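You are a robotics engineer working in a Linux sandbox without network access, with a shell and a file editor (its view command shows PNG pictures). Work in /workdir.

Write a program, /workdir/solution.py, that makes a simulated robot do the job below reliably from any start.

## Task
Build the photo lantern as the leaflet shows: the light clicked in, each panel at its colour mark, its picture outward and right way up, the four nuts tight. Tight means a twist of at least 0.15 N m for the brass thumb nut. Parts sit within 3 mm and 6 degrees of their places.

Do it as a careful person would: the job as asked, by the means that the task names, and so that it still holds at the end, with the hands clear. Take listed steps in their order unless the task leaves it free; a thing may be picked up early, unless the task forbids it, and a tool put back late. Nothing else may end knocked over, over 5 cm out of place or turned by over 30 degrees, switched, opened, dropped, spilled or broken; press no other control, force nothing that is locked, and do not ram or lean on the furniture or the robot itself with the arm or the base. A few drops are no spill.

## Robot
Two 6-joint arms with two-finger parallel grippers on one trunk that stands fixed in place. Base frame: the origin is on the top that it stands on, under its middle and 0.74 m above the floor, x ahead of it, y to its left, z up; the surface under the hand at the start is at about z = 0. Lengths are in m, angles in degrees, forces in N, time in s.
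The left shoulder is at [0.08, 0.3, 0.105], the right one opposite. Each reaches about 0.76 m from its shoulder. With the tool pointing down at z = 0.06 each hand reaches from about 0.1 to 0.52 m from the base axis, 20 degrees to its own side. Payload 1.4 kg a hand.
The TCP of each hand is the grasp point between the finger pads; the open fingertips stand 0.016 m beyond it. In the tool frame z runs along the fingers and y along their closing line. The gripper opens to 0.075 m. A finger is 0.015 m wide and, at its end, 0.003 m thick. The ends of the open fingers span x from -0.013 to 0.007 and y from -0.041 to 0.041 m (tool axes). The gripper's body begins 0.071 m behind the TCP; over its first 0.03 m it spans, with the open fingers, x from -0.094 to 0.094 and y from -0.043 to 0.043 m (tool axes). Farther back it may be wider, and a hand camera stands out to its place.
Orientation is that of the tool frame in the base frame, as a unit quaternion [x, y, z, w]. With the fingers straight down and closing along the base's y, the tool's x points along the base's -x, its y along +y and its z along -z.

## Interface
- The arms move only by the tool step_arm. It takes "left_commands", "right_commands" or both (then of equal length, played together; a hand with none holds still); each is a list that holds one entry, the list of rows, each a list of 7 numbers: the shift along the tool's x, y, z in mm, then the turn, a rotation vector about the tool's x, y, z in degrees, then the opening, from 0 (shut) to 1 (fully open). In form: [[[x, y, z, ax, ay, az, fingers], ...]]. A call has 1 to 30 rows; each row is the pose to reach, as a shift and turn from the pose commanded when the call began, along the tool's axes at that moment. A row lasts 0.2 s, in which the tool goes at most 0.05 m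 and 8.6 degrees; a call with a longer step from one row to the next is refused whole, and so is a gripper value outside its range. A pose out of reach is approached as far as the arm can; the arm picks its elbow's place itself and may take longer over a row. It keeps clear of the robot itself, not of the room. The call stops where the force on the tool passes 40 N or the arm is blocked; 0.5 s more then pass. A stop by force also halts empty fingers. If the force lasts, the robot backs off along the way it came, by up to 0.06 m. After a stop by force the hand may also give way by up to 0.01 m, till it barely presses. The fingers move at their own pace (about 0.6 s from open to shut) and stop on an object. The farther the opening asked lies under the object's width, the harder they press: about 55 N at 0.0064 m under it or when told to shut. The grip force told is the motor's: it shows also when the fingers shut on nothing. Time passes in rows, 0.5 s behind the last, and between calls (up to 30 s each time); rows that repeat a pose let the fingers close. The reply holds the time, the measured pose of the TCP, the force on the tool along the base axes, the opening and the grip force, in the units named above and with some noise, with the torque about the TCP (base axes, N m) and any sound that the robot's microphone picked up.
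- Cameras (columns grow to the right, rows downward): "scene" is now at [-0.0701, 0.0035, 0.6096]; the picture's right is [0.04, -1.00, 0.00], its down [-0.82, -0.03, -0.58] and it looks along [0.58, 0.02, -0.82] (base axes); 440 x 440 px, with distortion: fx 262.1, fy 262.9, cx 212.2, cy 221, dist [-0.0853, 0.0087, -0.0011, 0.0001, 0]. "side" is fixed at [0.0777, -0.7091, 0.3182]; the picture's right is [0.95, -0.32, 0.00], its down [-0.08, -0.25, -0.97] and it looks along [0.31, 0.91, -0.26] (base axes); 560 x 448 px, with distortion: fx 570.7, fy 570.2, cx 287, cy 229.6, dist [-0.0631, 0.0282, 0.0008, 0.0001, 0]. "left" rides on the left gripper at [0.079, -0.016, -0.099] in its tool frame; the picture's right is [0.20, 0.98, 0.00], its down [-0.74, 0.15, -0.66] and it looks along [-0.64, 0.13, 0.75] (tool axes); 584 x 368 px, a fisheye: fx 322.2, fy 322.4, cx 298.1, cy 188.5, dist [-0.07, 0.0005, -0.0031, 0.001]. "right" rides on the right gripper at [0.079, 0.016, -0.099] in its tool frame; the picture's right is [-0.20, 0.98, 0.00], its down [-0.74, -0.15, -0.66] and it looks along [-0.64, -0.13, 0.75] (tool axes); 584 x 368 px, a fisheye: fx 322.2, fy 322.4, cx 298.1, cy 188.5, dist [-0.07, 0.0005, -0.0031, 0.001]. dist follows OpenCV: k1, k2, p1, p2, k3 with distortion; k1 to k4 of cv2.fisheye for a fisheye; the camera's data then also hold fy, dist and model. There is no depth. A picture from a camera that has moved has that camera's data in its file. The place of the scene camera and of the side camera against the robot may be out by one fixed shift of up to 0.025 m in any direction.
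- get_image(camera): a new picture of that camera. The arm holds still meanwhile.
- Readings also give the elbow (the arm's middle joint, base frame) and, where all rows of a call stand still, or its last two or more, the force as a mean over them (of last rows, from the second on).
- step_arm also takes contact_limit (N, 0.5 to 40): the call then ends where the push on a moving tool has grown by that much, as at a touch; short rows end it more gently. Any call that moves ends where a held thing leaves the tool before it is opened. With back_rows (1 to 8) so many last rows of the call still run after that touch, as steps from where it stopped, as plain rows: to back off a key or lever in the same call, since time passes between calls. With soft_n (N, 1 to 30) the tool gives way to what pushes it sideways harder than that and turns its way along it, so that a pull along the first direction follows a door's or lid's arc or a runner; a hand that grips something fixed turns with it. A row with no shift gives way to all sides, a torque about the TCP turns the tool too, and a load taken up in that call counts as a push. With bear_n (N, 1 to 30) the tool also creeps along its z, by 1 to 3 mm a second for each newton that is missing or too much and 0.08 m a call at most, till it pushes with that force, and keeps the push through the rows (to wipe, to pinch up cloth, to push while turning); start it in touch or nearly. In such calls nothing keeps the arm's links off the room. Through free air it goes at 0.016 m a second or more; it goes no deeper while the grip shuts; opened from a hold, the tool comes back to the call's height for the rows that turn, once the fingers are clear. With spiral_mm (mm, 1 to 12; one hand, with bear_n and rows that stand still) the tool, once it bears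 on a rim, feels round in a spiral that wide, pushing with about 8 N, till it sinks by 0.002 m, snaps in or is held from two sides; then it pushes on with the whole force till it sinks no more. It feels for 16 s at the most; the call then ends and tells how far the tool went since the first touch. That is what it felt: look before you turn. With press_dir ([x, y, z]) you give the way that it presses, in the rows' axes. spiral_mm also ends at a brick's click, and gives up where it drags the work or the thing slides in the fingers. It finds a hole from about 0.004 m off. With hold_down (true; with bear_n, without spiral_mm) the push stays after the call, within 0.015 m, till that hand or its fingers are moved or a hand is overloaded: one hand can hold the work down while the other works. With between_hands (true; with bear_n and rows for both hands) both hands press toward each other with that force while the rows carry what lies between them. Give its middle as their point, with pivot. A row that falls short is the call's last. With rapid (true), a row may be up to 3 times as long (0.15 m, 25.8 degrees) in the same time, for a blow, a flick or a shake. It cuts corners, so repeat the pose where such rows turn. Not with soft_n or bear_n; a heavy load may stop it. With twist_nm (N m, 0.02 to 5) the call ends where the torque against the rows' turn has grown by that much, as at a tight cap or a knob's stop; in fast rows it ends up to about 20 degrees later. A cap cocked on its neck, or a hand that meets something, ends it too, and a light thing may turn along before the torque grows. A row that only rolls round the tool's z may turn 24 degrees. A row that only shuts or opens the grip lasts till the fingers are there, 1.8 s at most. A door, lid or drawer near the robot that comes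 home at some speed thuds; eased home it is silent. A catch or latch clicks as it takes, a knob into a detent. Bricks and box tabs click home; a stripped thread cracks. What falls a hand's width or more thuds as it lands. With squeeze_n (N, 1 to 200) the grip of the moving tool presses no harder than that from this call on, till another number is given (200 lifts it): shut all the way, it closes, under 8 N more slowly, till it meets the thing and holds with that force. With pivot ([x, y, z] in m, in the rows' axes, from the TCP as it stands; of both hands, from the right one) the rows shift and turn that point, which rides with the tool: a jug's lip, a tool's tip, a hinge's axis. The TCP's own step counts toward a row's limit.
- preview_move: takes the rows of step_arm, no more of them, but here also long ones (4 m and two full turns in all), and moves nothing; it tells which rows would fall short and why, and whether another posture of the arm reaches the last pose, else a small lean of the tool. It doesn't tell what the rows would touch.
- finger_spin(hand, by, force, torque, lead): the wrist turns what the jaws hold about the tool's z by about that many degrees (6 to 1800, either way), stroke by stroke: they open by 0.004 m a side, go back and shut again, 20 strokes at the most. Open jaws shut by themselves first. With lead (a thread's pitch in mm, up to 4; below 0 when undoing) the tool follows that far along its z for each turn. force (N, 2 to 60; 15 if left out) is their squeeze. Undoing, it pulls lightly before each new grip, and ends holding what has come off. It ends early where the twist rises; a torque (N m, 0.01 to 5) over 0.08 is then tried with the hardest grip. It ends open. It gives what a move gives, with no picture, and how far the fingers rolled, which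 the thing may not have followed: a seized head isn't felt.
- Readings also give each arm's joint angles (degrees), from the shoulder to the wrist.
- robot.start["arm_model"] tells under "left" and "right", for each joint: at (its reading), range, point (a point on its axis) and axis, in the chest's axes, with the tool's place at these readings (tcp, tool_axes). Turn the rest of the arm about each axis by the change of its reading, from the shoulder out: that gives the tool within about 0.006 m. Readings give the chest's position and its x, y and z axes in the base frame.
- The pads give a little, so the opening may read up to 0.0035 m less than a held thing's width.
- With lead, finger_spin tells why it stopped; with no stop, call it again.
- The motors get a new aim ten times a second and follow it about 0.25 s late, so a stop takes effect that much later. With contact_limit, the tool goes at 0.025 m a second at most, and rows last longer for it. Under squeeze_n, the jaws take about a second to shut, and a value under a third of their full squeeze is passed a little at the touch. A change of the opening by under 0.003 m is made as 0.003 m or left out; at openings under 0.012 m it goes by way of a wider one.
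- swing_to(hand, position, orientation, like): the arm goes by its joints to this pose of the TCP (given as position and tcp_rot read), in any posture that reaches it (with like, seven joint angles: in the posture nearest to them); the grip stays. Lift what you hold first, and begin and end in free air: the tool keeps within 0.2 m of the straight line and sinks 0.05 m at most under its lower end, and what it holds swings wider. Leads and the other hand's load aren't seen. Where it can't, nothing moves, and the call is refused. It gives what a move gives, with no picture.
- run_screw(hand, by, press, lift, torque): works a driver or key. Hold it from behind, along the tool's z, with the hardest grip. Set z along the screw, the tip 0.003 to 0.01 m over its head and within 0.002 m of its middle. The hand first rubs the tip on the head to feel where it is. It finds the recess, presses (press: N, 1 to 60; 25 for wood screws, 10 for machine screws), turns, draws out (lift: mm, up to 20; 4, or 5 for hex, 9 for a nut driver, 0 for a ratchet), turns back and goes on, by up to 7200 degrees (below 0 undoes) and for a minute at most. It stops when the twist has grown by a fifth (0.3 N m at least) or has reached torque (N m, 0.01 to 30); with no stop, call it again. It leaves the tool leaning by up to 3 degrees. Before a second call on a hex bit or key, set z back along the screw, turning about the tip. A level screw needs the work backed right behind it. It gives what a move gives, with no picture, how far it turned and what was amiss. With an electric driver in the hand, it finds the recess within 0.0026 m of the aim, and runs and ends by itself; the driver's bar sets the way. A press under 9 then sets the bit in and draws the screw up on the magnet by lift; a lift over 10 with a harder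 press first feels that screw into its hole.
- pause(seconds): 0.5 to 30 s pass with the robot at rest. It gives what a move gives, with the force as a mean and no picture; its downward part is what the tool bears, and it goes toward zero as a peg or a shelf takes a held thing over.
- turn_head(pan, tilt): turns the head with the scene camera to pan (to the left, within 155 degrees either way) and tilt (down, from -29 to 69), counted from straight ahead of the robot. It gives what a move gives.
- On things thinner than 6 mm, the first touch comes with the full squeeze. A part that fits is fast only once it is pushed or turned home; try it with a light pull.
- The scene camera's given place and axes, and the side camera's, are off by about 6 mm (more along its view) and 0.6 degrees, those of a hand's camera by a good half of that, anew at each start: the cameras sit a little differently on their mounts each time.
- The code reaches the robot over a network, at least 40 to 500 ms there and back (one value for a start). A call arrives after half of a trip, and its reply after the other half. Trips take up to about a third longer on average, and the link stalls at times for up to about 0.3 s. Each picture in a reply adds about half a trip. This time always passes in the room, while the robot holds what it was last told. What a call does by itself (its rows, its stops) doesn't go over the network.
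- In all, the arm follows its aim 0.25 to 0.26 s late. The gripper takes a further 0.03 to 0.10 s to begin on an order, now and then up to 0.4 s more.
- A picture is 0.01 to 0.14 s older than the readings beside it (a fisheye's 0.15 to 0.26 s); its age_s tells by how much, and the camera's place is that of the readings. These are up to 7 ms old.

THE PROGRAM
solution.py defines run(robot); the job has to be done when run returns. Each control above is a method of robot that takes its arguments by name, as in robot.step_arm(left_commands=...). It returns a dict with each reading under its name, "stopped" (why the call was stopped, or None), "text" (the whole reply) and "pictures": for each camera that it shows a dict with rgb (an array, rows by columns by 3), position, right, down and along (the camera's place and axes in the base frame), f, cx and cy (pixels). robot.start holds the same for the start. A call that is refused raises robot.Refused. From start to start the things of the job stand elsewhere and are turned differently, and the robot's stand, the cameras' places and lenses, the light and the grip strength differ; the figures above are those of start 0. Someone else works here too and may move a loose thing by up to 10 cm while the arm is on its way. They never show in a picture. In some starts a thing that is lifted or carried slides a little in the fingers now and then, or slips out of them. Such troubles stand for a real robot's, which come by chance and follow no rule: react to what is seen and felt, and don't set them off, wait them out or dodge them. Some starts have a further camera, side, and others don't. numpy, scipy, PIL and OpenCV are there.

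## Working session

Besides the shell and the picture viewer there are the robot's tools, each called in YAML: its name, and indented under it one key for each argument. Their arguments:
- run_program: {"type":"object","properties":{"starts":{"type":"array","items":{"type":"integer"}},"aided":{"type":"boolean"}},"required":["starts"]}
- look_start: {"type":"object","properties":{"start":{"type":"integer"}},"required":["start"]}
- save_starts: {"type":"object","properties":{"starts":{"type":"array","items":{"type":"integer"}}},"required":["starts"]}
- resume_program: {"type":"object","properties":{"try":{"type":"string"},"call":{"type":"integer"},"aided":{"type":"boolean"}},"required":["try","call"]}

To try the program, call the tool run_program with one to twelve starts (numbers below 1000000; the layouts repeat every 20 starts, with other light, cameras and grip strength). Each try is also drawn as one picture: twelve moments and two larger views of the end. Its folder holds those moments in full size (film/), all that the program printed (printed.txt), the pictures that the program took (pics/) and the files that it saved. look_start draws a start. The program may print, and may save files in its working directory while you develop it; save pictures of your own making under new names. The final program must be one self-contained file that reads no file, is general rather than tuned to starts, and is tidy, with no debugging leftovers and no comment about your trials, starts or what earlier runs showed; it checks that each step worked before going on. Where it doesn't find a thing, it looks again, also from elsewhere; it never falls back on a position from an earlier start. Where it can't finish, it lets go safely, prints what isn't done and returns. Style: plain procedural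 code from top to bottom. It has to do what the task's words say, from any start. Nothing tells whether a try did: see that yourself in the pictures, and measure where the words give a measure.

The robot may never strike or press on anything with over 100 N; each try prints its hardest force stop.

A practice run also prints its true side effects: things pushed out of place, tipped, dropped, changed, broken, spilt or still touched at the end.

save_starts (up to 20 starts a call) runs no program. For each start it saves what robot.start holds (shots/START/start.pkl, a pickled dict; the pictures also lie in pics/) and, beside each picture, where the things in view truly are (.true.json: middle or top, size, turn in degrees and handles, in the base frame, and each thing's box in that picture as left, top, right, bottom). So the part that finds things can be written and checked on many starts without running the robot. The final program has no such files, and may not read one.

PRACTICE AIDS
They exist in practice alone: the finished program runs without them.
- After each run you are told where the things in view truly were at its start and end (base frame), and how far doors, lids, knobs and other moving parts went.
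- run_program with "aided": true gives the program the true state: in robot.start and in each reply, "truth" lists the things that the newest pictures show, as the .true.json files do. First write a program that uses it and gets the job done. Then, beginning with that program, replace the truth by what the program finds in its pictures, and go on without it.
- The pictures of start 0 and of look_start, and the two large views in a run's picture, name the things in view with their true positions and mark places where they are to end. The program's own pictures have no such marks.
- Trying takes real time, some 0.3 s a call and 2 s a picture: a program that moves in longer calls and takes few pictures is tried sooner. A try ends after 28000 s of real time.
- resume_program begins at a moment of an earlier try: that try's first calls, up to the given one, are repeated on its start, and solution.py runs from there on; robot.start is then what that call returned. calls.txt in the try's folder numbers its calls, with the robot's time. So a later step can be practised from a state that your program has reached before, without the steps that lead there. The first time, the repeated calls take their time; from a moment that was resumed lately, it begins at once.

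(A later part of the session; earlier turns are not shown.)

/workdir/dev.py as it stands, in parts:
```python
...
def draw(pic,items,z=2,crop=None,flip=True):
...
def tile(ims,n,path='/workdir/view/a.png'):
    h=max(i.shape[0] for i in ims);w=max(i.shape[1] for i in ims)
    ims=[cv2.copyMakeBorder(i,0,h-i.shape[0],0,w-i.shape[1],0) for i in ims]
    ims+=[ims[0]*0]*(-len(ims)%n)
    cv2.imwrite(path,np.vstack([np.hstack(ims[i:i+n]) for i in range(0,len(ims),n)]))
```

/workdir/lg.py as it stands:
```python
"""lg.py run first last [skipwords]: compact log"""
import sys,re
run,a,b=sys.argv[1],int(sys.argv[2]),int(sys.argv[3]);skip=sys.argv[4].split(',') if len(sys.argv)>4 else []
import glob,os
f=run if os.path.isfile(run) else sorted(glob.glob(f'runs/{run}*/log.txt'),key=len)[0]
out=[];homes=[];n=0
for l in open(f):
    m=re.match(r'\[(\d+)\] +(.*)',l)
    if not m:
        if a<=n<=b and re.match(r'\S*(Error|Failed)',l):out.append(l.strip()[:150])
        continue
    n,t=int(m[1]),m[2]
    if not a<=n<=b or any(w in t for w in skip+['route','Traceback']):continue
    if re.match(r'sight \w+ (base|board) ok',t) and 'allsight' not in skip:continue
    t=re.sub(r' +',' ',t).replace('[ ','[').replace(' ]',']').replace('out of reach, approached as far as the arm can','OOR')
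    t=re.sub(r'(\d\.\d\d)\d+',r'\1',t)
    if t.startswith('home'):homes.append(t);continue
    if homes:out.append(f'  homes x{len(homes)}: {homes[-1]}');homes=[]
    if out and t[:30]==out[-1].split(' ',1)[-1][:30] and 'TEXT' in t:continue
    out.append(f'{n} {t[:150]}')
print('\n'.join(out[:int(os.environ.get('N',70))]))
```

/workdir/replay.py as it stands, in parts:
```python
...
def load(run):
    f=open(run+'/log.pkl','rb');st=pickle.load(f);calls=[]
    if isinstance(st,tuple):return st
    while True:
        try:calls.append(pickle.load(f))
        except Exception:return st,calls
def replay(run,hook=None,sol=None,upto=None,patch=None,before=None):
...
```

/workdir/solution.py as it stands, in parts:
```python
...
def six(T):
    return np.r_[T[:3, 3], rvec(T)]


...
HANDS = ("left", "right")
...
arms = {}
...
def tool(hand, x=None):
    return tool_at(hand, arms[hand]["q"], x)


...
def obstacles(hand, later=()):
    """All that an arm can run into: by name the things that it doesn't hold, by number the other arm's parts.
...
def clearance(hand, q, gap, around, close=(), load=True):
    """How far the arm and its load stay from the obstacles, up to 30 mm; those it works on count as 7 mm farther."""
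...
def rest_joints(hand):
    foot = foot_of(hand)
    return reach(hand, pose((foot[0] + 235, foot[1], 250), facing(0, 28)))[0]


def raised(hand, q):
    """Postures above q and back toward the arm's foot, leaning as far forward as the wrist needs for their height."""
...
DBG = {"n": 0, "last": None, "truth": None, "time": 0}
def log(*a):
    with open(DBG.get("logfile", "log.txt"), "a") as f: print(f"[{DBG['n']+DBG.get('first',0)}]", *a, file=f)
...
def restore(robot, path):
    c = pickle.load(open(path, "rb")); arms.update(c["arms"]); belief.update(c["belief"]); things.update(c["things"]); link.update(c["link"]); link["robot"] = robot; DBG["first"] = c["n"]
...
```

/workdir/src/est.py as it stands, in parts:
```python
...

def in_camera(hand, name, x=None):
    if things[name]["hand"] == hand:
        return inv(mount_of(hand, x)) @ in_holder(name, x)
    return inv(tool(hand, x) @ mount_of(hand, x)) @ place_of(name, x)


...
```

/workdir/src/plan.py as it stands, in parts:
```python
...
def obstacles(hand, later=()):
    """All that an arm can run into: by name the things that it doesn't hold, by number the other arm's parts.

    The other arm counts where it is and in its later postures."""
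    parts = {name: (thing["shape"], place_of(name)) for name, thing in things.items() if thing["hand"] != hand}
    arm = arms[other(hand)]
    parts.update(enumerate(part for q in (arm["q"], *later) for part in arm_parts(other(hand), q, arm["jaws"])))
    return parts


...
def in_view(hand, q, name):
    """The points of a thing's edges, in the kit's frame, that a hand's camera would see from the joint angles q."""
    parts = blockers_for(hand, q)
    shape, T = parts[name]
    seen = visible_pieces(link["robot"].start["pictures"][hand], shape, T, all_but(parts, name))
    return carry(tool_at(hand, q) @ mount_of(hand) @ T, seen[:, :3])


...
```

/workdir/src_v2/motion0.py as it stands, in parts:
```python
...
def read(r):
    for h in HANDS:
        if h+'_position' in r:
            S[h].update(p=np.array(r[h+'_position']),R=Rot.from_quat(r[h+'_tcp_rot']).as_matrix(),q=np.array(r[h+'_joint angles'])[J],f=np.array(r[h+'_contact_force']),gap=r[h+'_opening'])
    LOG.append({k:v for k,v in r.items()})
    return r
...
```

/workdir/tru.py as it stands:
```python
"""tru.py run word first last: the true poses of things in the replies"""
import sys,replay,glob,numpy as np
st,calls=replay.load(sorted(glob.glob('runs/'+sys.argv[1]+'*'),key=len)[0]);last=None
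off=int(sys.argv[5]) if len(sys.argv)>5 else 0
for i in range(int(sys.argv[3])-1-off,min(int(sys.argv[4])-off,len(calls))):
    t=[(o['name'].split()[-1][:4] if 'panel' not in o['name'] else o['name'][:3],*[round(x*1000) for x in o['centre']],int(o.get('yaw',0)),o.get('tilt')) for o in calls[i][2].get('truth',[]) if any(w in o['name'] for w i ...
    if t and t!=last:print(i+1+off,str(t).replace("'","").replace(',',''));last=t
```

```bash
cd /workdir && for r in 8 9; do echo == $r; tail -30 runs/019_start$r/log.txt | grep -v "sight" | cut -c1-200; done; cat src/exp12.py; cat env.py replay.py
```

```text
== 8
    try: main(rec); log("FINISHED", DBG["time"])
         ~~~~^^^^^
  File "solution.py", line 2373, in main
    build(robot, [0] * 20)
    ~~~~~^^^^^^^^^^^^^^^^^
  File "solution.py", line 2323, in build
    do_step(name, loose, fit, *where)
    ~~~~~~~^^^^^^^^^^^^^^^^^^^^^^^^^^
  File "solution.py", line 2297, in do_step
    locate(name, loose)
    ~~~~~~^^^^^^^^^^^^^
  File "solution.py", line 1550, in locate
    spots = survey([name] + [part for part in loose if part != name])[kind]
            ~~~~~~^^^^^^^^^^^^^^^^^^^^^^^^^^^^^^^^^^^^^^^^^^^^^^^^^^^
  File "solution.py", line 1496, in survey
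    pic, T = overview()
             ~~~~~~~~^^
  File "solution.py", line 1460, in overview
    rest(hand, 40)
    ~~~~^^^^^^^^^^
  File "solution.py", line 1214, in rest
    travel(hand, q)
    ~~~~~~^^^^^^^^^
  File "solution.py", line 1205, in travel
    follow(hand, route(hand, goal, arms[hand]["gap"] if jaws is None else jaws), jaws)
                 ~~~~~^^^^^^^^^^^^^^^^^^^^^^^^^^^^^^^^^^^^^^^^^^^^^^^^^^^^^^^^^
  File "solution.py", line 1198, in route
    raise Failed("the %s arm found no free way" % hand)
<run_path>.Failed: the left arm found no free way

== 9
    try: main(rec); log("FINISHED", DBG["time"])
         ~~~~^^^^^
  File "solution.py", line 2373, in main
    build(robot, [0] * 20)
    ~~~~~^^^^^^^^^^^^^^^^^
  File "solution.py", line 2323, in build
    do_step(name, loose, fit, *where)
    ~~~~~~~^^^^^^^^^^^^^^^^^^^^^^^^^^
  File "solution.py", line 2297, in do_step
    locate(name, loose)
    ~~~~~~^^^^^^^^^^^^^
  File "solution.py", line 1550, in locate
    spots = survey([name] + [part for part in loose if part != name])[kind]
            ~~~~~~^^^^^^^^^^^^^^^^^^^^^^^^^^^^^^^^^^^^^^^^^^^^^^^^^^^
  File "solution.py", line 1496, in survey
    pic, T = overview()
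             ~~~~~~~~^^
  File "solution.py", line 1460, in overview
    rest(hand, 40)
    ~~~~^^^^^^^^^^
  File "solution.py", line 1214, in rest
    travel(hand, q)
    ~~~~~~^^^^^^^^^
  File "solution.py", line 1205, in travel
    follow(hand, route(hand, goal, arms[hand]["gap"] if jaws is None else jaws), jaws)
                 ~~~~~^^^^^^^^^^^^^^^^^^^^^^^^^^^^^^^^^^^^^^^^^^^^^^^^^^^^^^^^^
  File "solution.py", line 1198, in route
    raise Failed("the %s arm found no free way" % hand)
<run_path>.Failed: the left arm found no free way

def after_tight(name):
    if name=='nut 3' and not DBG.get('again'):
        DBG['again']=1; log('AGAIN',nut_truth()); rest('left'); tighten('nut 0',RODS[0])
"""setup(n): namespace of solution.py with the kit of layout n placed, no robot"""
import pickle,json,numpy as np
exec(compile(open('/workdir/solution.py').read(),'solution.py','exec'))
DBG['logfile']='/dev/null'
def setup(n):
    st=pickle.load(open(f'/workdir/shots/{n}/start.pkl','rb'))
    st['truth']=json.load(open(f'/workdir/shots/{n}/pics/000_scene.true.json'))['things']
    class R: start=st
    things.clear();belief.update(x=np.zeros(0),P=np.zeros((0,0)),blocks={})
    set_up_arms(R);b=[o for o in st['truth'] if o['name']=='lantern base'][0]['centre']
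    set_up_belief(pose((b[0]*1000,b[1]*1000,0)))
    put("base", pose(), np.full(6, 0.01), shape=base_shape(), middle=(0, 0, 50))
    put("board", pose(), np.zeros(6), shape=board_shape())
    put("room", pose(), np.zeros(6), shape=room_shape());put("robot", from_robot(), np.zeros(6), shape=robot_shape())
    for h in HANDS:
        arms[h]['q']=rest_joints(h);arms[h]['goal']=arms[h]['q'].copy();arms[h]['slack']=arms[h]['q'].copy()
    return st
def lantern():
    for n,rod in zip(POSTS,RODS):put(n,pose((*rod,FLOOR)),np.zeros(6),shape=post_shape())
    for n,c in zip(PANELS,SIDES):put(n,pose(R=turn(SIDES[c]))@pose((45,0,BASE_TOP)),np.zeros(6),shape=panel_shape())
    put('roof',pose((0,0,POST_TOP)),np.zeros(6),shape=roof_shape())
"""replay(run_dir, hook=None, sol=None, upto=None): runs the run's solution.py (or sol) against the recorded replies. returns globals"""
import sys,pickle,numpy as np,os
class End(BaseException):pass
def load(run):
    f=open(run+'/log.pkl','rb');st=pickle.load(f);calls=[]
    if isinstance(st,tuple):return st
    while True:
        try:calls.append(pickle.load(f))
        except Exception:return st,calls
def replay(run,hook=None,sol=None,upto=None,patch=None,before=None):
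    run=os.path.abspath(run);g={};f=sol or run+'/solution.py';exec(compile(open(f).read(),f,'exec'),g)
    st,calls=load(run)
    os.makedirs('/tmp/replay',exist_ok=True);g['DBG']['logfile']='/tmp/replay/log.txt';open('/tmp/replay/log.txt','w')
    g['DBG']['hook']=(lambda *a:hook(g,*a)) if hook else (lambda *a:None)
    class R:
        start=st;Refused=ValueError;i=0
        def __getattr__(s,k):
            def call(**kw):
                if R.i>=len(calls) or (upto and R.i+g['DBG'].get('first',0)>=upto):raise End()
                if before:before(g,R.i+g['DBG'].get('first',0),k,kw)
                c=calls[R.i];R.i+=1
                if c[0]!=k:print('replay diverges at',R.i,k,c[0]);raise End()
                return c[2]
            return call
    if patch:patch(g)
    cwd=os.getcwd();os.chdir('/tmp/replay')
    rec=g['Recorder'](R());g['link']['robot']=rec
    try:g['main'](rec)
    except End:pass
    finally:os.chdir(cwd)
    return g
```

```bash
cd /workdir && for r in 2 10 16 18; do echo == $r; awk '/AGAIN/{f=1} f' runs/019_start$r/log.txt | grep -E "AGAIN|stroke|height|twists|FAILED|FINISHED" | cut -c1-170 | head -9; done; echo; grep -E "stroke f|sweep" runs/019_start2/log.txt | cut -c1-130 | head -50
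```

```text
== 2
[714] AGAIN [(0.126, -151.0, 0), (0.126, 7.0, 0), (0.126, 3.0, 0), (0.126, -99.0, 0), ([0.333, 0.08], -90.0)]
[723]    height -0.14570684527160438
[724]    twists [0.31] [(0.126, -152.0, 0), (0.126, 7.0, 0), (0.126, 3.0, 0), (0.126, -100.0, 0), ([0.333, 0.08], -90.0)]
[725]    height -0.11953071398025372
[729]    stroke f tz 0.14 work 0.19 lag6 0.52 F [2.6 1.8 1.9] 57.0 gap 20.3 [-152.0, 7.0, 3.0, -100.0]
[730]    stroke f tz 0.22 work -0.17 lag6 1.33 F [ 1.8  0.7 -0.2] 57.5 gap 20.3 [-152.0, 7.0, 3.0, -102.0]
[731]    stroke f tz 0.62 work 0.16 lag6 1.76 F [4.2 3.1 2.1] 57.2 gap 20.3 [-152.0, 7.0, 3.0, -106.0]
[732]    stroke f tz 0.3 work -0.50 lag6 2.25 F [0.7 0.6 0.3] 57.0 gap 20.3 [-152.0, 7.0, 3.0, -110.0]
[733]    stroke f tz 0.37 work -1.12 lag6 2.50 F [1.  0.2 1.3] 57.2 gap 20.3 [-152.0, 7.0, 3.0, -114.0]
== 10
[721] AGAIN [(0.126, 91.0, 0), (0.126, -49.0, 0), (0.126, -69.0, 0), (0.126, -32.0, 0), ([0.333, -0.02], -90.0)]
[730]    height -0.11577278168122973
[731]    twists [0.22] [(0.126, 92.0, 0), (0.126, -48.0, 0), (0.126, -70.0, 0), (0.126, -31.0, 0), ([0.333, -0.02], -90.0)]
[732]    height -0.30171529195024505
[736]    stroke f tz 0.09 work -1.09 lag6 1.33 F [1.1 0.7 0.8] 59.3 gap 21.8 [92.0, -48.0, -70.0, -31.0]
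[737]    stroke f tz 0.09 work -0.32 lag6 1.15 F [2.7 0.8 0.6] 59.1 gap 21.6 [92.0, -48.0, -70.0, -31.0]
[738]    stroke f tz -0.03 work -0.33 lag6 0.43 F [0.6 1.2 1.2] 58.9 gap 20.9 [92.0, -48.0, -70.0, -31.0]
[739]    stroke f tz -0.06 work -0.18 lag6 0.24 F [0.8 1.1 1.3] 58.8 gap 20.5 [92.0, -48.0, -70.0, -31.0]
[740]    stroke f tz 0.16 work -1.10 lag6 1.89 F [0.6 0.9 1.2] 59.1 gap 20.2 [92.0, -48.0, -71.0, -31.0]
== 16
[777] AGAIN [(0.126, 46.0, 0), (0.126, -90.0, 0), (0.126, -42.0, 0), (0.126, 59.0, 0), ([0.333, -0.02], -90.0)]
[785]    height 0.06857426090142837
[786]    twists [-0.01] [(0.126, 46.0, 0), (0.126, -90.0, 0), (0.126, -42.0, 0), (0.126, 59.0, 0), ([0.333, -0.02], -90.0)]
[787]    height -0.12942505706227792
[791]    stroke f tz 0.36 work -0.85 lag6 2.90 F [1.2 0.1 1.4] 57.1 gap 20.5 [46.0, -92.0, -42.0, 59.0]
[800] FINISHED 2051.8
== 18
[793] AGAIN [(0.126, -52.0, 0), (0.126, 6.0, 0), (0.126, -54.0, 0), (0.126, -45.0, 0), ([0.333, -0.02], -90.0)]
[804]    height -0.16746231262186484
[805]    twists [0.13] [(0.126, -52.0, 0), (0.126, 6.0, 0), (0.126, -55.0, 0), (0.126, -45.0, 0), ([0.333, -0.02], -90.0)]
[807]    height 0.08864221224816049
[811]    stroke f tz -0.07 work -3.35 lag6 0.89 F [ 0.2 -0.4  0.8] 58.5 gap 20.8 [-52.0, 6.0, -55.0, -45.0]
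[812]    stroke f tz 0.19 work -1.41 lag6 1.93 F [ 0.7 -0.7  0.4] 58.9 gap 20.3 [-52.0, 6.0, -55.0, -45.0]
[813]    stroke f tz 0.31 work -2.08 lag6 3.22 F [-0.1 -0.3  0.3] 59.3 gap 20.5 [-52.0, 6.0, -57.0, -45.0]
[814]    stroke f tz 0.36 work -1.77 lag6 3.30 F [ 0.3 -0.5  0.6] 59.3 gap 20.5 [-52.0, 6.0, -61.0, -45.0]
[815]    stroke f tz 0.43 work -1.96 lag6 3.45 F [-0.6 -1.  -0.1] 59.2 gap 20.5 [-52.0, 6.0, -65.0, -45.0]

[443] sweep left [45.69 24.  ] [-104.31   24.  ] [(0.131, -104.0, 0), ([0.333, 0.08], -90.0)]
[466]    stroke f tz 0.37 work -0.62 lag6 -2.18 F [-0.9 -0.8  0.2] 56.9 gap 21.7 [-100.0]
[518] sweep right [111.59  30.  ] [-18.41  30.  ] [(0.131, -145.0, 0), (0.126, -100.0, 0), ([0.333, 0.08], -90.0)]
[540]    stroke f tz -0.01 work -0.35 lag6 0.23 F [1.3 0.7 2.4] 57.0 gap 21.5 [-62.0, -99.0]
[541]    stroke f tz -0.03 work -0.82 lag6 0.64 F [1.1 0.1 0.9] 56.9 gap 21.5 [-67.0, -99.0]
[542]    stroke f tz -0.01 work -0.55 lag6 0.65 F [ 0.4  0.1 -0.2] 57.6 gap 21.3 [-71.0, -99.0]
[543]    stroke f tz 0.04 work -0.44 lag6 0.46 F [0.6 1.6 0.6] 57.0 gap 21.3 [-76.0, -99.0]
[544]    stroke f tz 0.02 work -0.46 lag6 0.54 F [-0.3  0.   0.5] 57.0 gap 21.3 [-81.0, -99.0]
[545]    stroke f tz 0.05 work -0.40 lag6 0.49 F [0.9 0.6 1.3] 56.9 gap 21.3 [-85.0, -99.0]
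[546]    stroke f tz 0.03 work -0.37 lag6 0.39 F [ 0.5  0.2 -0.2] 56.9 gap 21.3 [-90.0, -99.0]
[547]    stroke f tz -0.02 work -0.41 lag6 0.42 F [1.7 1.  0.4] 56.5 gap 21.3 [-95.0, -99.0]
[548]    stroke f tz 0.13 work -0.25 lag6 0.70 F [3.7 2.1 0.7] 56.9 gap 21.3 [-99.0, -99.0]
[549]    stroke f tz -0.03 work -0.09 lag6 -0.01 F [1.6 1.5 0.8] 57.1 gap 20.7 [-99.0, -99.0]
[550]    stroke f tz 0.03 work -0.22 lag6 0.82 F [0.6 0.3 0.9] 57.1 gap 20.5 [-101.0, -99.0]
[551]    stroke f tz 0.11 work -0.23 lag6 0.94 F [-1.6 -0.6 -2.1] 57.3 gap 20.5 [-105.0, -99.0]
[552]    stroke f tz 0.23 work -0.29 lag6 1.38 F [3.2 1.6 2.6] 57.1 gap 20.5 [-109.0, -99.0]
[553]    stroke f tz 0.07 work -0.32 lag6 1.35 F [0.9 2.1 0.3] 57.2 gap 20.3 [-114.0, -99.0]
[554]    stroke f tz 0.15 work -0.45 lag6 1.56 F [ 0.3 -1.1  0. ] 56.8 gap 20.3 [-118.0, -99.0]
[555]    stroke f tz 0.19 work -0.61 lag6 1.55 F [-0.3  0.  -1.2] 56.8 gap 20.3 [-122.0, -99.0]
[556]    stroke f tz 0.22 work -0.70 lag6 1.82 F [ 0.2 -1.3 -1. ] 56.5 gap 20.3 [-126.0, -99.0]
[557]    stroke f tz 0.29 work -0.60 lag6 2.17 F [-0.1 -2.  -0.8] 57.1 gap 20.3 [-130.0, -99.0]
[558]    stroke f tz 0.23 work -0.81 lag6 2.26 F [ 0.9  0.2 -1. ] 57.7 gap 20.3 [-135.0, -100.0]
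[559]    stroke f tz 0.34 work -0.96 lag6 2.57 F [-0.3 -0.6 -2. ] 56.7 gap 20.3 [-139.0, -100.0]
[560]    stroke f tz 0.32 work -0.97 lag6 2.87 F [ 0.1 -0.7 -2.2] 57.2 gap 20.3 [-143.0, -100.0]
[561]    stroke f tz 0.36 work -0.77 lag6 2.94 F [0.4 1.  0.5] 57.2 gap 20.3 [-148.0, -100.0]
[562]    stroke f tz 0.38 work -1.62 lag6 3.25 F [0.3 0.5 0.4] 56.8 gap 20.5 [-152.0, -100.0]
[606] sweep right [126.97  36.  ] [-3.03 36.  ] [(0.126, -152.0, 0), (0.131, 15.0, 0), (0.126, -100.0, 0), ([0.333, 0.08], -90.0)]
[630]    stroke f tz 0.33 work -1.34 lag6 1.55 F [1.9 0.  3. ] 56.6 gap 21.3 [-152.0, 21.0, -100.0]
[631]    stroke f tz 0.31 work -2.15 lag6 2.58 F [0.8 0.  1.7] 57.5 gap 21.3 [-152.0, 17.0, -100.0]
[632]    stroke f tz 0.33 work -1.30 lag6 2.31 F [1.2 0.  0.7] 56.8 gap 21.3 [-152.0, 13.0, -100.0]
[633]    stroke f tz 0.35 work -0.73 lag6 2.53 F [0.7 1.5 1.6] 56.5 gap 21.5 [-152.0, 10.0, -100.0]
[634]    stroke f tz 0.29 work -1.15 lag6 2.32 F [0.6 1.1 0.2] 57.0 gap 21.7 [-152.0, 10.0, -100.0]
[635]    stroke f tz 0.29 work -1.08 lag6 2.15 F [-0.5  0.2  0.5] 57.5 gap 21.7 [-152.0, 9.0, -100.0]
[636]    stroke f tz 0.25 work -0.82 lag6 1.64 F [0.1 1.3 1.1] 57.4 gap 21.7 [-152.0, 9.0, -100.0]
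[637]    stroke f tz 0.16 work -0.55 lag6 1.00 F [1.5 1.1 2.2] 56.7 gap 21.5 [-152.0, 9.0, -100.0]
[638]    stroke f tz 0.03 work -0.22 lag6 0.54 F [0.9 0.  1.8] 56.9 gap 20.9 [-152.0, 9.0, -100.0]
[639]    stroke f tz 0.05 work -0.21 lag6 0.44 F [0.8 0.7 2.1] 57.2 gap 20.3 [-152.0, 9.0, -100.0]
[640]    stroke f tz 0.29 work -0.53 lag6 2.01 F [ 0.6  0.6 -0.1] 56.6 gap 20.1 [-152.0, 9.0, -100.0]
[641]    stroke f tz 0.51 work -0.66 lag6 3.02 F [1.1 0.7 1.2] 56.9 gap 20.3 [-152.0, 7.0, -100.0]
[684] sweep right [130.96  24.  ] [-19.04  24.  ] [(0.126, -152.0, 0), (0.126, 7.0, 0), (0.131, 2.0, 0), (0.126, -100.0, 0), ([0.3
[705]    stroke f tz 0.04 work -0.21 lag6 0.77 F [0.3 0.7 2.5] 56.9 gap 20.5 [-151.0, 7.0, 11.0, -99.0]
[706]    stroke f tz 0.31 work -0.52 lag6 2.23 F [ 0.6 -0.9  0.3] 56.7 gap 20.3 [-151.0, 7.0, 11.0, -99.0]
[707]    stroke f tz 0.36 work -0.73 lag6 2.84 F [0.8 1.  0.7] 56.8 gap 20.3 [-151.0, 7.0, 7.0, -99.0]
[708]    stroke f tz 0.4 work -0.61 lag6 2.80 F [0.5 0.  0.9] 57.1 gap 20.3 [-151.0, 7.0, 3.0, -99.0]
[722] sweep right [108.34  42.  ] [-1.66 42.  ] [(0.126, -151.0, 0), (0.126, 7.0, 0), (0.126, 3.0, 0), (0.126, -99.0, 0), ([0.333,
[729]    stroke f tz 0.14 work 0.19 lag6 0.52 F [2.6 1.8 1.9] 57.0 gap 20.3 [-152.0, 7.0, 3.0, -100.0]
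[730]    stroke f tz 0.22 work -0.17 lag6 1.33 F [ 1.8  0.7 -0.2] 57.5 gap 20.3 [-152.0, 7.0, 3.0, -102.0]
[731]    stroke f tz 0.62 work 0.16 lag6 1.76 F [4.2 3.1 2.1] 57.2 gap 20.3 [-152.0, 7.0, 3.0, -106.0]
[732]    stroke f tz 0.3 work -0.50 lag6 2.25 F [0.7 0.6 0.3] 57.0 gap 20.3 [-152.0, 7.0, 3.0, -110.0]
[733]    stroke f tz 0.37 work -1.12 lag6 2.50 F [1.  0.2 1.3] 57.2 gap 20.3 [-152.0, 7.0, 3.0, -114.0]
```

```bash
cd /workdir && cat > t40.py <<'E'
import sys,pickle,numpy as np
exec(compile(open('solution.py').read(),'solution.py','exec'))
DBG['logfile']='/dev/null'
from replay import load
for run in ('019_start8','019_start9'):
    import glob,os
    cps=sorted(glob.glob(f'runs/{run}/cp_*.pkl'),key=lambda f:pickle.load(open(f,'rb'))['n']);print(cps[-1])
    st=pickle.load(open(f'runs/{run}/log.pkl','rb'))
    class R: start=st
    restore(R,cps[-1])
    for h in HANDS: print(h,arms[h]['q'],six(tool(h)))
    h='left';ar=obstacles(h)
    q=arms[h]['goal']
    print('clear',clearance(h,q,arms[h]['gap'],ar),{k:round(clearance(h,q,arms[h]['gap'],{k:v}),1) for k,v in ar.items() if clearance(h,q,arms[h]['gap'],{k:v})<25})
    g=rest_joints(h);g[0]-=40
    print('goal',g,clearance(h,g,75,ar))
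    for r in raised(h,q):print(r,clearance(h,r,arms[h]['gap'],ar), [round(clearance(h,x,arms[h]['gap'],ar)) for x in np.linspace(q,r,6)],[round(clearance(h,x,arms[h]['gap'],ar)) for x in np.linspace(r,rest_joints(h),10)])
E
OMP_NUM_THREADS=1 python3 t40.py
```

```text
runs/019_start8/cp_panel3.pkl
left [ 84.75 -28.85 127.82  54.53 141.34  54.68] [-150.57   19.47  154.27   16.18  124.14   -7.75]
right [ 54.81  24.59  69.82  63.22  75.55 -34.1 ] [ -44.96   -5.86  151.82 -110.17  110.09   28.91]
clear 22.779181420446974 {'robot': np.float64(23.2), 1: np.float64(22.8)}
goal [-38.49 -15.5   89.76  78.06  92.39  -2.14] 30
[ 84.84 -27.94 120.12  61.18 141.42  54.98] 24.140313200835365 [23, 23, 23, 24, 24, 24] [24, 13, 3, -17, -25, -18, -5, 16, 30, 30]
[ 84.53 -25.4  108.27  70.21 141.29  54.55] 20.26460839927944 [23, 23, 23, 23, 24, 20] [20, 10, -2, -20, -31, -20, 0, 15, 30, 30]
[ 84.14 -20.33  91.66  81.38 141.11  54.01] 18.171737786789755 [23, 21, 21, 14, 19, 18] [18, 1, -13, -18, -31, -19, -2, 20, 30, 30]
[ 93.62 -34.02 119.42  78.19 144.54  67.98] 30 [23, 23, 27, 30, 30, 30] [30, 30, 20, 3, -5, -5, 2, 13, 30, 30]
runs/019_start9/cp_panel3.pkl
left [ 83.14 -30.82 128.22  58.06 136.07  58.17] [-156.52   22.77  158.92   15.59  124.24   -7.93]
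right [ 56.99  25.77  67.1   62.49  74.8  -28.03] [ -42.79   -2.38  146.26 -113.56  113.94   24.54]
clear 30 {}
goal [-42.14 -14.72  89.52  78.95  86.36  -1.21] 30
[ 83.13 -30.02 121.03  63.88 136.02  57.66] 30 [30, 30, 29, 30, 30, 30] [30, 16, 0, -17, -31, -29, -13, 5, 26, 30]
[ 82.84 -27.17 109.04  72.75 135.9   57.26] 15.478645161957019 [30, 30, 30, 24, 18, 15] [15, 9, -12, -32, -45, -35, -11, 9, 26, 30]
[ 82.48 -21.78  92.28  83.79 135.74  56.78] 10.266878445195964 [30, 30, 17, 9, 10, 10] [10, -8, -25, -31, -47, -35, -12, 8, 29, 30]
[ 92.4  -35.8  119.87  81.68 139.27  71.44] 30 [30, 30, 30, 30, 30, 30] [30, 30, 25, 8, -8, -17, -12, 6, 24, 30]
```

```bash
cd /workdir && N=60 python3 lg.py 019_start7 690 900 retake,watch,survey,scene,stroke,"sight l ","sight r " | cut -c1-170; python3 tru.py 019_start7 nut 725 835 | cut -c1-200 | awk 'NR%4==1' | head -20
```

```text
  homes x1: home 2 [-0.46 -0.28] z 2.7
691 depth [-0.28 -1.29 -0.56] [-0.3 -0.5 1.9]
692 depth [0.81 1.72 -0.38] [-0.6 -1.6 1.2]
  homes x1: home 0 [-0.74 0.01] z 4.6
698 sight rl nut 2 ok 0.79 69 z2=0.3 [-0.7 -0.6 0.5 -0. -0. 0.1]
698 sight rl nut 2 ok 0.78 68 z2=0.3 [-0.7 -0.6 0.5 -0.1 -0.1 0.1]
  homes x3: home 3 [-0.14 -0.01] z 3.0
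701 depth [-0.36 -0.44 -0.57] [-0.5 -1.4 2.3]
702 depth [1.4 2.51 -0.2] [0.3 -0.1 1.9]
  homes x1: home 0 [-0.33 0.78] z 4.9
708 sight rl nut 2 ok 0.83 73 z2=0.5 [-0.5 -0.4 0.3 0. -0.1 0.1]
708 sight rl nut 2 ok 0.83 73 z2=0.5 [-0.5 -0.4 0.3 -0. -0.1 0.1]
  homes x2: home 2 [0.52 0.36] z 3.4
710 depth [-0.06 -0.37 -0.69] [-0.5 0.1 3.]
711 depth [1.12 2.77 -0.11] [0. -0.4 1.8]
  homes x1: home 0 [0.13 0.76] z 5.6
717 sight rl nut 2 ok 0.78 68 z2=0.6 [-0.7 -0.5 0.4 -0.1 0.1 0.]
717 sight rl nut 2 ok 0.78 67 z2=0.7 [-0.7 -0.5 0.4 -0.1 0.1 0.]
  homes x3: home 3 [0.3 0.15] z 4.6
720 depth [-0.45 -0.76 -0.64] [0.7 1.2 5.]
721 depth [0.08 3.32 -0.25] [0.3 0.7 2.9]
  homes x1: home 0 [-0.21 -0.06] z 4.1
727 sight rl nut 2 ok 0.82 71 z2=0.6 [-1. -0.8 0.7 -0. -0. 0.]
727 sight rl nut 2 ok 0.82 72 z2=0.6 [-1. -0.9 0.7 -0.1 -0. 0.]
  homes x2: home 2 [-0.11 0.41] z 2.7
729 depth [-0.39 -0.57 -0.55] [-0.8 -0.8 1.5]
730 depth [0.85 2.6 -0.09] [-0.4 -0.8 1.]
731 FAILED the nut 2 didn't go in
737 sight rl roof ok 0.78 164 z2=2.9 [0.5 -0. 0.1 0. 0. -0.]
737 sight rl nut 2 ok 0.76 71 z2=0.7 [-0.8 -0.6 0.5 -0.1 0.1 0.]
737 sight rl nut 2 ok 0.77 72 z2=0.8 [-0.8 -0.6 0.5 -0.1 0.1 0.]
  homes x1: home 0 [-0.49 -0.54] z 4.7
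743 sight rl nut 2 ok 0.87 79 z2=0.9 [-0.7 -0.6 0.5 -0.1 0. 0.]
743 sight rl nut 2 ok 0.87 79 z2=0.9 [-0.7 -0.6 0.5 -0.1 0. 0.]
  homes x3: home 3 [0.3 -0.27] z 3.5
746 depth [-0.21 -0.82 -0.7] [0. -1.5 2.]
747 depth [0.08 3.14 -5.39] [-0.4 -0.3 -1.]
754 sight lr nut 2 BAD 0.43 41 z2=4.8 [0.1 0.6 -2.7 -0.3 0.1 0.]
754 sight lr nut 2 BAD 0.42 40 z2=1.5 [0.2 0.5 -2.8 -0.4 0.2 0.]
754 PLACED nut 2 0.0 [0. 0. 0. 0. 0. -0.]
758 MOVED nut 2 [0.46 -0.35 5.76 2.24 -1.72 -0.01]
758 PLACED nut 2 0.57 [0.45 0.32 5.84 2.57 -1.73 -0.]
762 PLACED nut 2 0.0 [0. 0. 0. 0. 0. 0.]
762 FAILED the nut 2 doesn't sit in its place
769 inspect nut 2 [0. 0. 0.54 0. 0. 0. 0. 0. 0.86 0.85 0. 0. 0. 0. 0. 0. 0. 0. 0. 0. 0. 0. 0. 0. 0. 0.]
769 grip nut 2 0.98 left fingers [0.64 0.07 -0.77] [-7.31 -0. 18.35]
776 arrived [-0.01 -0.12 -1.11 0.16 -0.03 -0.05]
777 held at [-1.5 -0.29 7.89] gap 20.2 [-0.07 -0. 0.]
783 touch down [-0.68 0.36 -0.52 -0.21 0.25 0.14] [0. -0.3 1.4]
788 inspect nut 2 [0.93 0. 0. 0. 0. 0. 0. 0. 0. 0. 0. 0. 0. 0. 0.55 0.53 0. 0. 0. 0. 0. 0. 0. 0. 0. 0.]
788 grip nut 2 1.0 left fingers [0.4 -0.01 -0.91] [-4.88 0.09 20.04]
794 arrived [0.8 -0.72 1.55 -0.1 -0.1 0.02]
798 arrived [-0.7 1.32 -0.08 -0.13 0.06 0.12]
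799 held at [-1.95 1.03 6.65] gap 21.6 [0.17 -0. 0.]
805 sight lr roof ok 0.75 134 z2=7.7 [0.3 -0.7 -0.4 0. -0. 0.]
805 sight lr nut 2 ok 0.65 60 z2=0.5 [-1. -0.1 -0.1 -0.1 -0.3 0.1]
805 sight lr nut 2 ok 0.65 60 z2=0.4 [-1. -0.2 -0.1 -0.2 -0.4 0.1]
  homes x1: home 0 [2.91 -1.05] z 9.6
810 sight lr nut 2 ok 0.76 67 z2=0.4 [-0.7 -0.1 0.4 -0.1 -0. 0.1]
810 sight lr nut 2 BAD 0.38 30 z2=9.9 [17.9 -0.4 12.4 -0.1 -4. 0.]
725 [(nut 199 -70 11 -83 90) (nut 378 75 126 -18 0) (nut 378 -15 126 -147 0) (nut 289 80 142 -14 1)]
731 [(nut 199 -70 11 -83 90) (nut 378 75 126 -18 0) (nut 378 -15 126 -147 0) (nut 290 79 142 -14 0)]
745 [(nut 199 -70 11 -83 90) (nut 378 75 126 -18 0) (nut 378 -15 126 -147 0) (nut 289 79 138 -15 2)]
749 [(nut 199 -70 11 -83 90) (nut 378 75 126 -18 0) (nut 378 -15 126 -147 0) (nut 294 83 129 -74 2)]
780 [(nut 278 215 43 -10 15) (nut 378 75 126 -18 0) (nut 378 -15 126 -147 0) (nut 294 83 127 -72 4)]
799 [(nut 278 216 19 -10 0) (nut 378 75 126 -18 0) (nut 378 -15 126 -147 0) (nut 294 83 127 -72 4)]
806 [(nut 290 74 145 -29 2) (nut 378 75 126 -18 0) (nut 378 -15 126 -147 0) (nut 294 83 127 -72 4)]
812 [(nut 291 75 144 -29 2) (nut 378 75 126 -18 0) (nut 378 -15 126 -147 0) (nut 294 83 127 -73 3)]
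816 [(nut 292 75 144 -29 2) (nut 378 75 126 -18 0) (nut 378 -15 126 -147 0) (nut 294 83 127 -73 3)]
820 [(nut 293 74 144 -29 2) (nut 378 75 126 -18 0) (nut 378 -15 126 -147 0) (nut 295 83 127 -73 3)]
827 [(nut 303 59 127 -33 9) (nut 378 75 126 -18 0) (nut 378 -15 126 -147 0) (nut 293 82 128 -65 64)]
831 [(nut 295 74 129 -40 7) (nut 377 75 126 -17 0) (nut 377 -15 126 -147 0) (nut 248 96 20 -154 57)]
```

```bash
cd /workdir && cat sv.py; N=40 python3 lg.py 019_start7 655 692 retake,survey,scene,stroke,allsight | cut -c1-170
```

```text
"""sv.py run word first last [zoom] [cols]: draws the sightings of things whose name holds word between calls first..last"""
import sys
from replay import *
import dev,cv2
run,word,a,b=sys.argv[1],sys.argv[2],int(sys.argv[3]),int(sys.argv[4])
size=int(sys.argv[5]) if len(sys.argv)>5 else 480
cols=int(sys.argv[6]) if len(sys.argv)>6 else 3
ims=[]
def hook(g,pic,name,view,z,good):
    if word in name and a<=pic.get('n',0)<=b:
        _,shape,place,bl=view;T=place(z);E=g['visible_pieces'](pic,shape,T,bl)
        if not len(E):return
        uv,n,tr=g['find_edges'](pic,E,T,2);p=g['project'](pic,g['carry'](T,E[:,:3]));ok=(abs(((uv-p)*n).sum(1))<.9)&(tr>.15)
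        c=(p.min(0)+p.max(0))/2;r=max((p.max(0)-p.min(0)).max()/2+12,25);zz=size/2/r
        raw=dev.draw(pic,[],zz,(c[0]-r,c[1]-r,c[0]+r,c[1]+r))
        im=dev.draw(pic,[(E[ok],T,(0,255,0)),(E[~ok],T,(0,0,255))],zz,(c[0]-r,c[1]-r,c[0]+r,c[1]+r))
        cv2.putText(im,f"{pic['n']} {pic['hand']} {name} {'ok' if good else 'BAD'} {ok.mean():.2f}",(4,16),0,.5,(255,255,0),1)
        if os.environ.get('RAW'):ims.append(raw)
        ims.append(im)
try:replay(run,hook,upto=b+1)
except Exception as e:print('ERR',repr(e))
dev.tile(ims,cols);print(len(ims))
657 sight l board ok 1.00 39 z2=1.6 [-0.4 0. 0. -0. 0. -0.1]
657 sight r board ok 0.94 50 z2=1.8 [-0.4 -0.1 0. -0. 0.1 0.1]
657 sight lr nut 1 ok 0.81 86 z2=0.5 [0. -0.2 -0.4 -0.1 -0.1 -0.]
657 sight lr nut 1 ok 0.82 87 z2=0.3 [0.1 -0.5 -0.5 -0.3 -0.1 -0.]
657 PLACED nut 1 0.81 [-0.08 0.12 -0.31 -0.13 -0.06 -0.]
657 CHECKPOINT nut1t t 1305.1 cpu 107 19:20
660 watch right ['nut 2'] [-385.17 68.78 42. 150.]
663 sight r board ok 0.93 111 z2=9.5 [0.7 -1. -0.3 0.1 -0.1 0.]
663 sight r nut 2 ok 0.91 52 z2=0.5 [-0. -2.6 0.4 -0.1 0.1 0.]
663 sight r nut 2 BAD 0.27 16 z2=12.6 [8.1 -11.9 -0.1 -0.1 -0.1 -0.]
663 sight r nut 2 BAD 0.42 25 z2=10.0 [0.3 -9. -4.4 17.4 -0.1 0.]
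663 sight r nut 2 BAD 0.32 21 z2=1.8 [0.2 -2.3 -3.5 -6.7 -0. 0.]
663 sight r nut 2 BAD 0.34 22 z2=1.6 [-0.1 -1.7 -5.1 1.6 0. 0.]
663 sight r nut 2 BAD 0.36 23 z2=2.0 [0.4 -0.4 -4.7 0.6 -0. -0.]
663 sight r nut 2 BAD 0.33 20 z2=6.9 [0.2 6.9 -6.3 -10.2 -0. -0.]
663 sight r nut 2 BAD 0.30 18 z2=1.9 [0.1 4.5 -3.1 2.2 -0. -0.]
663 sight r nut 2 BAD 0.41 23 z2=6.0 [0.6 7.7 2.7 -3.5 0.1 -0.]
663 sight r nut 2 BAD 0.30 15 z2=0.6 [0.2 2.1 -0.5 3.7 0. -0.]
663 sight r nut 2 BAD 0.35 17 z2=0.3 [-0.1 1.8 0.9 1.9 0. 0.]
663 sight r nut 2 BAD 0.33 16 z2=3.3 [0.1 0.2 0.7 18.1 0. 0.]
663 sight r nut 2 BAD 0.39 22 z2=4.7 [0.7 -5. 4.4 3.3 0. 0.]
663 sight r nut 2 BAD 0.31 18 z2=4.4 [0.1 -5.8 6. 2.3 0. 0.]
663 sight r nut 2 BAD 0.30 18 z2=0.8 [-0.1 -2. -0.4 4.8 -0. -3.6]
663 sight r nut 2 BAD 0.32 19 z2=3.4 [-3.2 -4.2 -3.5 -9.4 0. 7.2]
663 sight r nut 2 BAD 0.45 27 z2=0.7 [-2.3 -1.4 -2.3 -1.9 0. 1.5]
663 sight r nut 2 BAD 0.30 18 z2=2.6 [-3.5 0.8 -4.3 7.5 -0. -5.8]
663 sight r nut 2 BAD 0.28 17 z2=0.3 [-1.1 0.8 -1.6 1.3 -0. -1.]
663 sight r nut 2 BAD 0.19 11 z2=1.4 [-0.9 -0.5 -1. -8.9 -0. 6.9]
663 sight r nut 2 BAD 0.31 17 z2=1.6 [-0.9 1.1 -1.2 -9.5 -0. 7.3]
663 sight r nut 2 BAD 0.29 14 z2=1.5 [-2.1 -0.4 -3. -7. -0. 5.4]
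663 sight r nut 2 BAD 0.40 19 z2=1.1 [2.4 1.7 3.3 1.2 0. -0.9]
663 sight r nut 2 BAD 0.31 15 z2=0.3 [-0.5 1.4 -1.2 -2.1 0. 1.6]
663 sight r nut 2 BAD 0.27 14 z2=0.6 [0.6 -0.5 0.7 5.6 -0. -4.3]
663 sight r nut 2 BAD 0.26 15 z2=1.0 [0.9 1.6 1.1 6.6 -0.1 -5.1]
663 inspect nut 2 [0.91 0. 0. 0. 0. 0. 0. 0. 0. 0. 0. 0. 0. 0. 0. 0. 0. 0. 0. 0. 0. 0. 0. 0. 0. 0.]
663 sight r nut 2 ok 0.91 52 z2=0.5 [-0. -2.6 0.4 -0.1 0.1 0.]
663 grip nut 2 1.0 right fingers [0.27 0.3 -0.91] [-3.25 -3.64 20.04]
666 sight r board ok 0.84 97 z2=0.8 [-0.1 -0.3 0.3 0.1 0. 0.]
666 sight r base ok 0.62 18 z2=0.2 [-0. 0.3 0.1 0. 0. -0.1]
666 sight r nut 2 ok 0.84 46 z2=0.1 [-0.3 0.1 0.4 -0. 0. -0.]
```

```bash
cd /workdir && N=40 python3 lg.py 019_start7 667 690 retake,survey,scene,stroke,allsight | cut -c1-170; RAW=1 OMP_NUM_THREADS=1 timeout 570 python3 sv.py runs/019_start7 "nut 2" 680 690 330 4
```

```text
671 sight r nut 2 ok 0.74 42 z2=2.2 [-0.2 -1.2 -0.1 0. -0. -0.]
671 sight r nut 2 ok 0.74 42 z2=0.1 [-0.3 -1.3 -0. 0. 0. 0.]
671 arrived [-1.71 -0.85 0.94 0.23 0.16 0.2]
676 sight r nut 2 ok 0.86 49 z2=0.5 [-0. -0.5 -0. 0. 0. -0.]
676 sight r nut 2 ok 0.86 49 z2=0.0 [-0.1 -0.5 -0. 0.1 0.1 0.]
676 arrived [-1.75 -0.39 0.04 -0.02 0.16 0.12]
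677 held at [-1.63 -0.05 6.92] gap 21.6 [0.03 0.03 0.]
679 watch left ['nut 2', 'base', 'roof'] [-26.34 -74.86 55. 280.]
683 sight r board ok 0.95 36 z2=0.2 [-0.1 0.2 0. 0. 0. -0.]
683 sight l board ok 0.63 44 z2=2.0 [0.5 -0.1 0.6 -0. -0.1 -0.]
683 sight l base ok 0.71 34 z2=0.4 [0.1 0.5 -0. -0. 0. -0.]
683 sight rl roof ok 0.84 172 z2=11.6 [1.1 0.1 0.4 -0. 0.1 0.]
683 sight rl nut 2 ok 0.84 74 z2=0.8 [-1.4 -1.1 0.6 -0.2 0.2 0.1]
683 sight rl nut 2 ok 0.84 74 z2=0.7 [-1.5 -1.1 0.7 -0.3 0.2 0.]
  homes x1: home 0 [-0.71 2.05] z 5.7
689 sight r board ok 0.97 36 z2=1.5 [0.2 -0.1 -0.1 -0.1 0. -0.1]
689 sight l board ok 0.65 46 z2=0.1 [0.1 -0. 0.1 -0. -0. 0.]
689 sight l base ok 0.69 33 z2=0.7 [-0.3 0.7 0. -0. 0. 0.]
689 sight rl nut 2 ok 0.80 70 z2=0.4 [-0.7 -0.6 0.5 0. -0.2 0.1]
689 sight rl nut 2 ok 0.78 69 z2=0.3 [-0.8 -0.6 0.5 0. -0.2 0.1]
16
```

View /workdir/view/a.png

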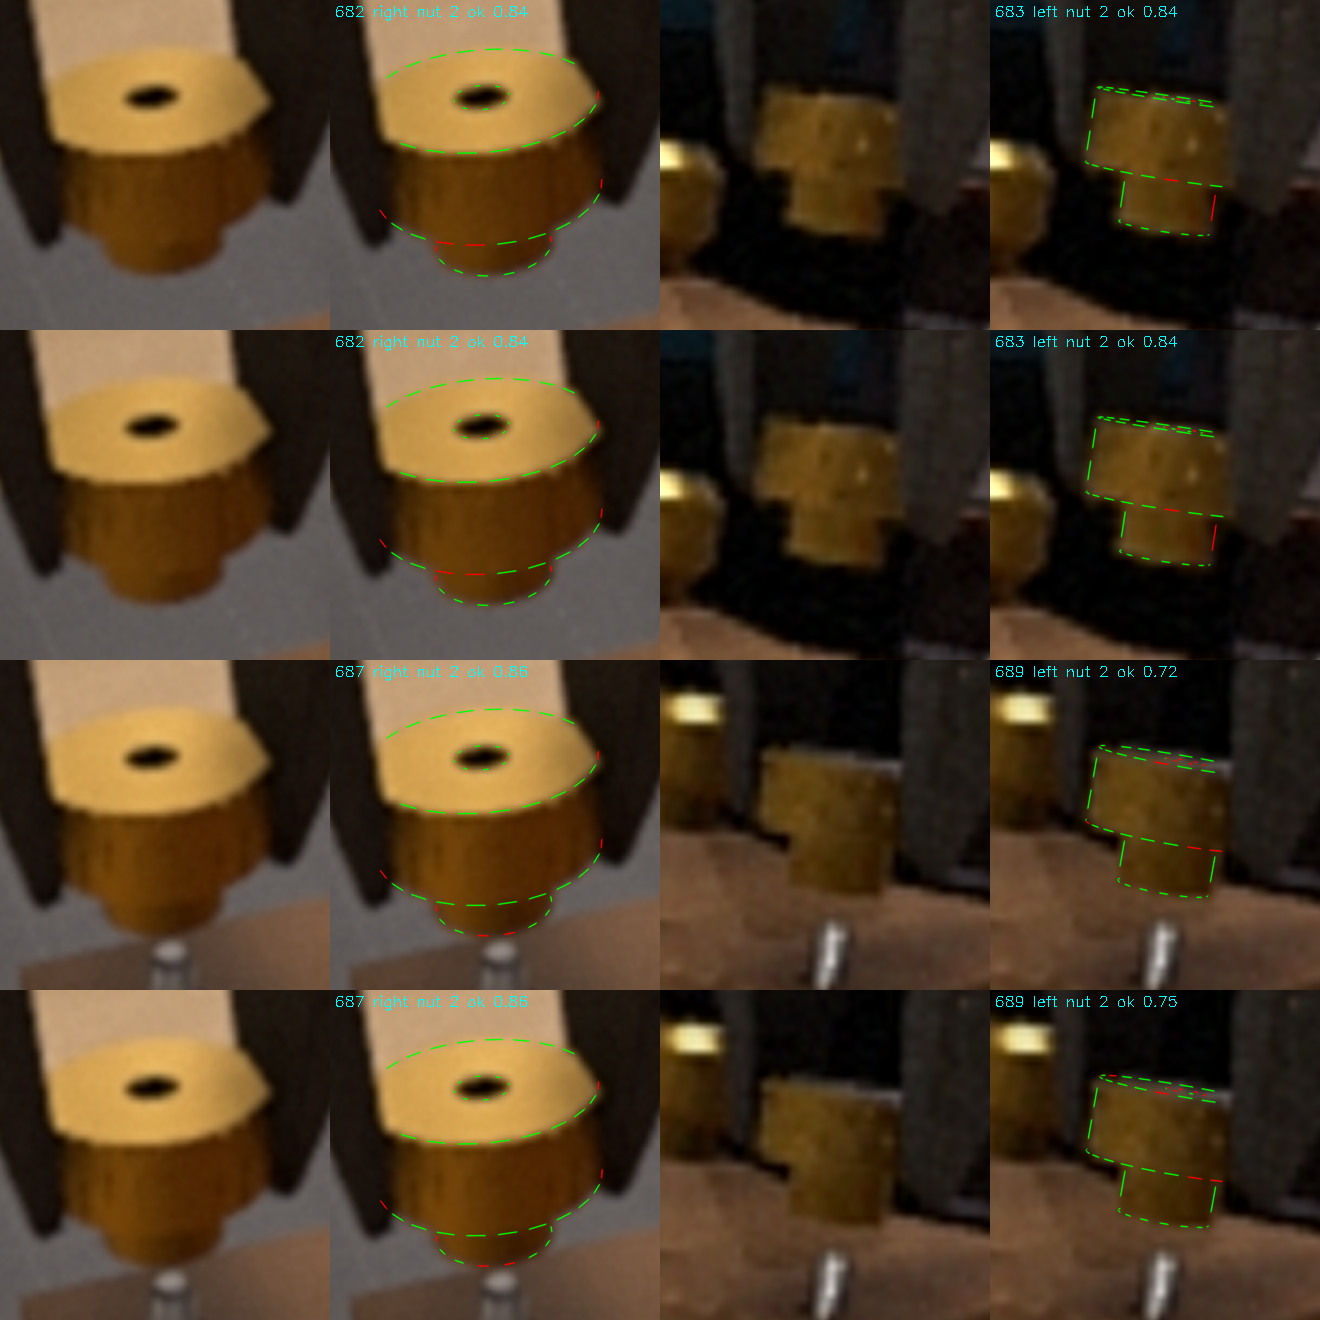

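```bash
cd /workdir && python3 tru.py 019_start7 nut,base 680 748 | sed -E 's/\(nut 199[^)]*\)//; s/\(nut 378[^)]*\)//g' | cut -c1-200 | head -30;  cat > t41.py <<'E'
from replay import *
import dev,cv2
ims=[]
def hook(g,pic,name,view,z,good):
    if name=='nut 2' and pic['n'] in range(724,729) and not any(i[0]==pic['n'] for i in ims):
        _,shape,place,bl=view;T=place(z);E=g['visible_pieces'](pic,shape,T,bl)
        p=g['project'](pic,g['carry'](T,E[:,:3]));c=(p.min(0)+p.max(0))/2;r=70;zz=600/2/r
        h=pic['hand'];L=[(E,T,(0,255,0))]
        for n,col in (('base',(255,0,0)),('roof',(0,255,255))):
            B=g['in_camera'](h,n);L.append((g['visible_pieces'](pic,g['things'][n]['shape'],B,g['all_but'](g['blockers_for'](h),n)),B,col))
        ims.append((pic['n'],dev.draw(pic,L,zz,(c[0]-r,c[1]-r,c[0]+r,c[1]+r))))
        print(pic['n'],g['six'](g['place_of']('nut 2')),g['six'](g['place_of']('base')),g['six'](g['place_of']('roof')))
replay('runs/019_start7',hook,upto=729)
dev.tile([i[1] for i in ims],2)
E
OMP_NUM_THREADS=1 python3 t41.py
```

```text
680 [   (nut 288 75 154 -13 0) (base 333 30 68 -90 0)]
684 [   (nut 287 79 140 -13 1) (base 333 30 68 -90 0)]
685 [   (nut 289 77 139 -13 1) (base 333 30 68 -90 0)]
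690 [   (nut 288 77 137 -13 1) (base 333 30 68 -90 0)]
691 [   (nut 288 77 134 -13 0) (base 333 30 68 -90 0)]
692 [   (nut 290 80 135 -13 1) (base 333 30 68 -90 0)]
693 [   (nut 289 78 143 -13 0) (base 333 30 68 -90 0)]
694 [   (nut 288 77 139 -13 1) (base 333 30 68 -90 0)]
695 [   (nut 290 78 141 -13 1) (base 333 30 68 -90 0)]
696 [   (nut 290 78 140 -13 1) (base 333 30 68 -90 0)]
699 [   (nut 288 78 137 -13 0) (base 333 30 68 -90 0)]
700 [   (nut 288 78 137 -13 1) (base 333 30 68 -90 0)]
701 [   (nut 288 78 135 -13 0) (base 333 30 68 -90 0)]
702 [   (nut 290 81 135 -14 1) (base 333 30 68 -90 0)]
703 [   (nut 289 78 142 -14 0) (base 333 30 68 -90 0)]
704 [   (nut 288 79 139 -14 1) (base 333 30 68 -90 0)]
705 [   (nut 288 78 140 -14 1) (base 333 30 68 -90 0)]
709 [   (nut 289 79 138 -14 1) (base 333 30 68 -90 0)]
710 [   (nut 289 78 134 -14 0) (base 333 30 68 -90 0)]
711 [   (nut 290 81 135 -14 2) (base 333 30 68 -90 0)]
712 [   (nut 289 79 144 -14 1) (base 333 30 68 -90 0)]
713 [   (nut 288 79 140 -14 1) (base 333 30 68 -90 0)]
714 [   (nut 288 78 140 -14 1) (base 333 30 68 -90 0)]
718 [   (nut 290 79 139 -14 1) (base 333 30 68 -90 0)]
719 [   (nut 289 79 139 -14 1) (base 333 30 68 -90 0)]
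720 [   (nut 289 78 134 -14 0) (base 333 30 68 -90 0)]
721 [   (nut 290 81 135 -14 2) (base 333 30 68 -90 0)]
722 [   (nut 289 79 142 -14 1) (base 333 30 68 -90 0)]
723 [   (nut 288 79 138 -14 1) (base 333 30 68 -90 0)]
724 [   (nut 289 80 142 -14 1) (base 333 30 68 -90 0)]
726 [-44.48  49.29 132.87   0.62  -0.6   35.08] [-0.97  1.73 -0.04  0.    0.1  -0.54] [  0.88   0.3  112.87   0.05  -0.12  89.78]
727 [-44.48  49.29 132.87   0.62  -0.6   35.08] [-0.97  1.73 -0.04  0.    0.1  -0.54] [  0.88   0.3  112.87   0.05  -0.12  89.78]
```

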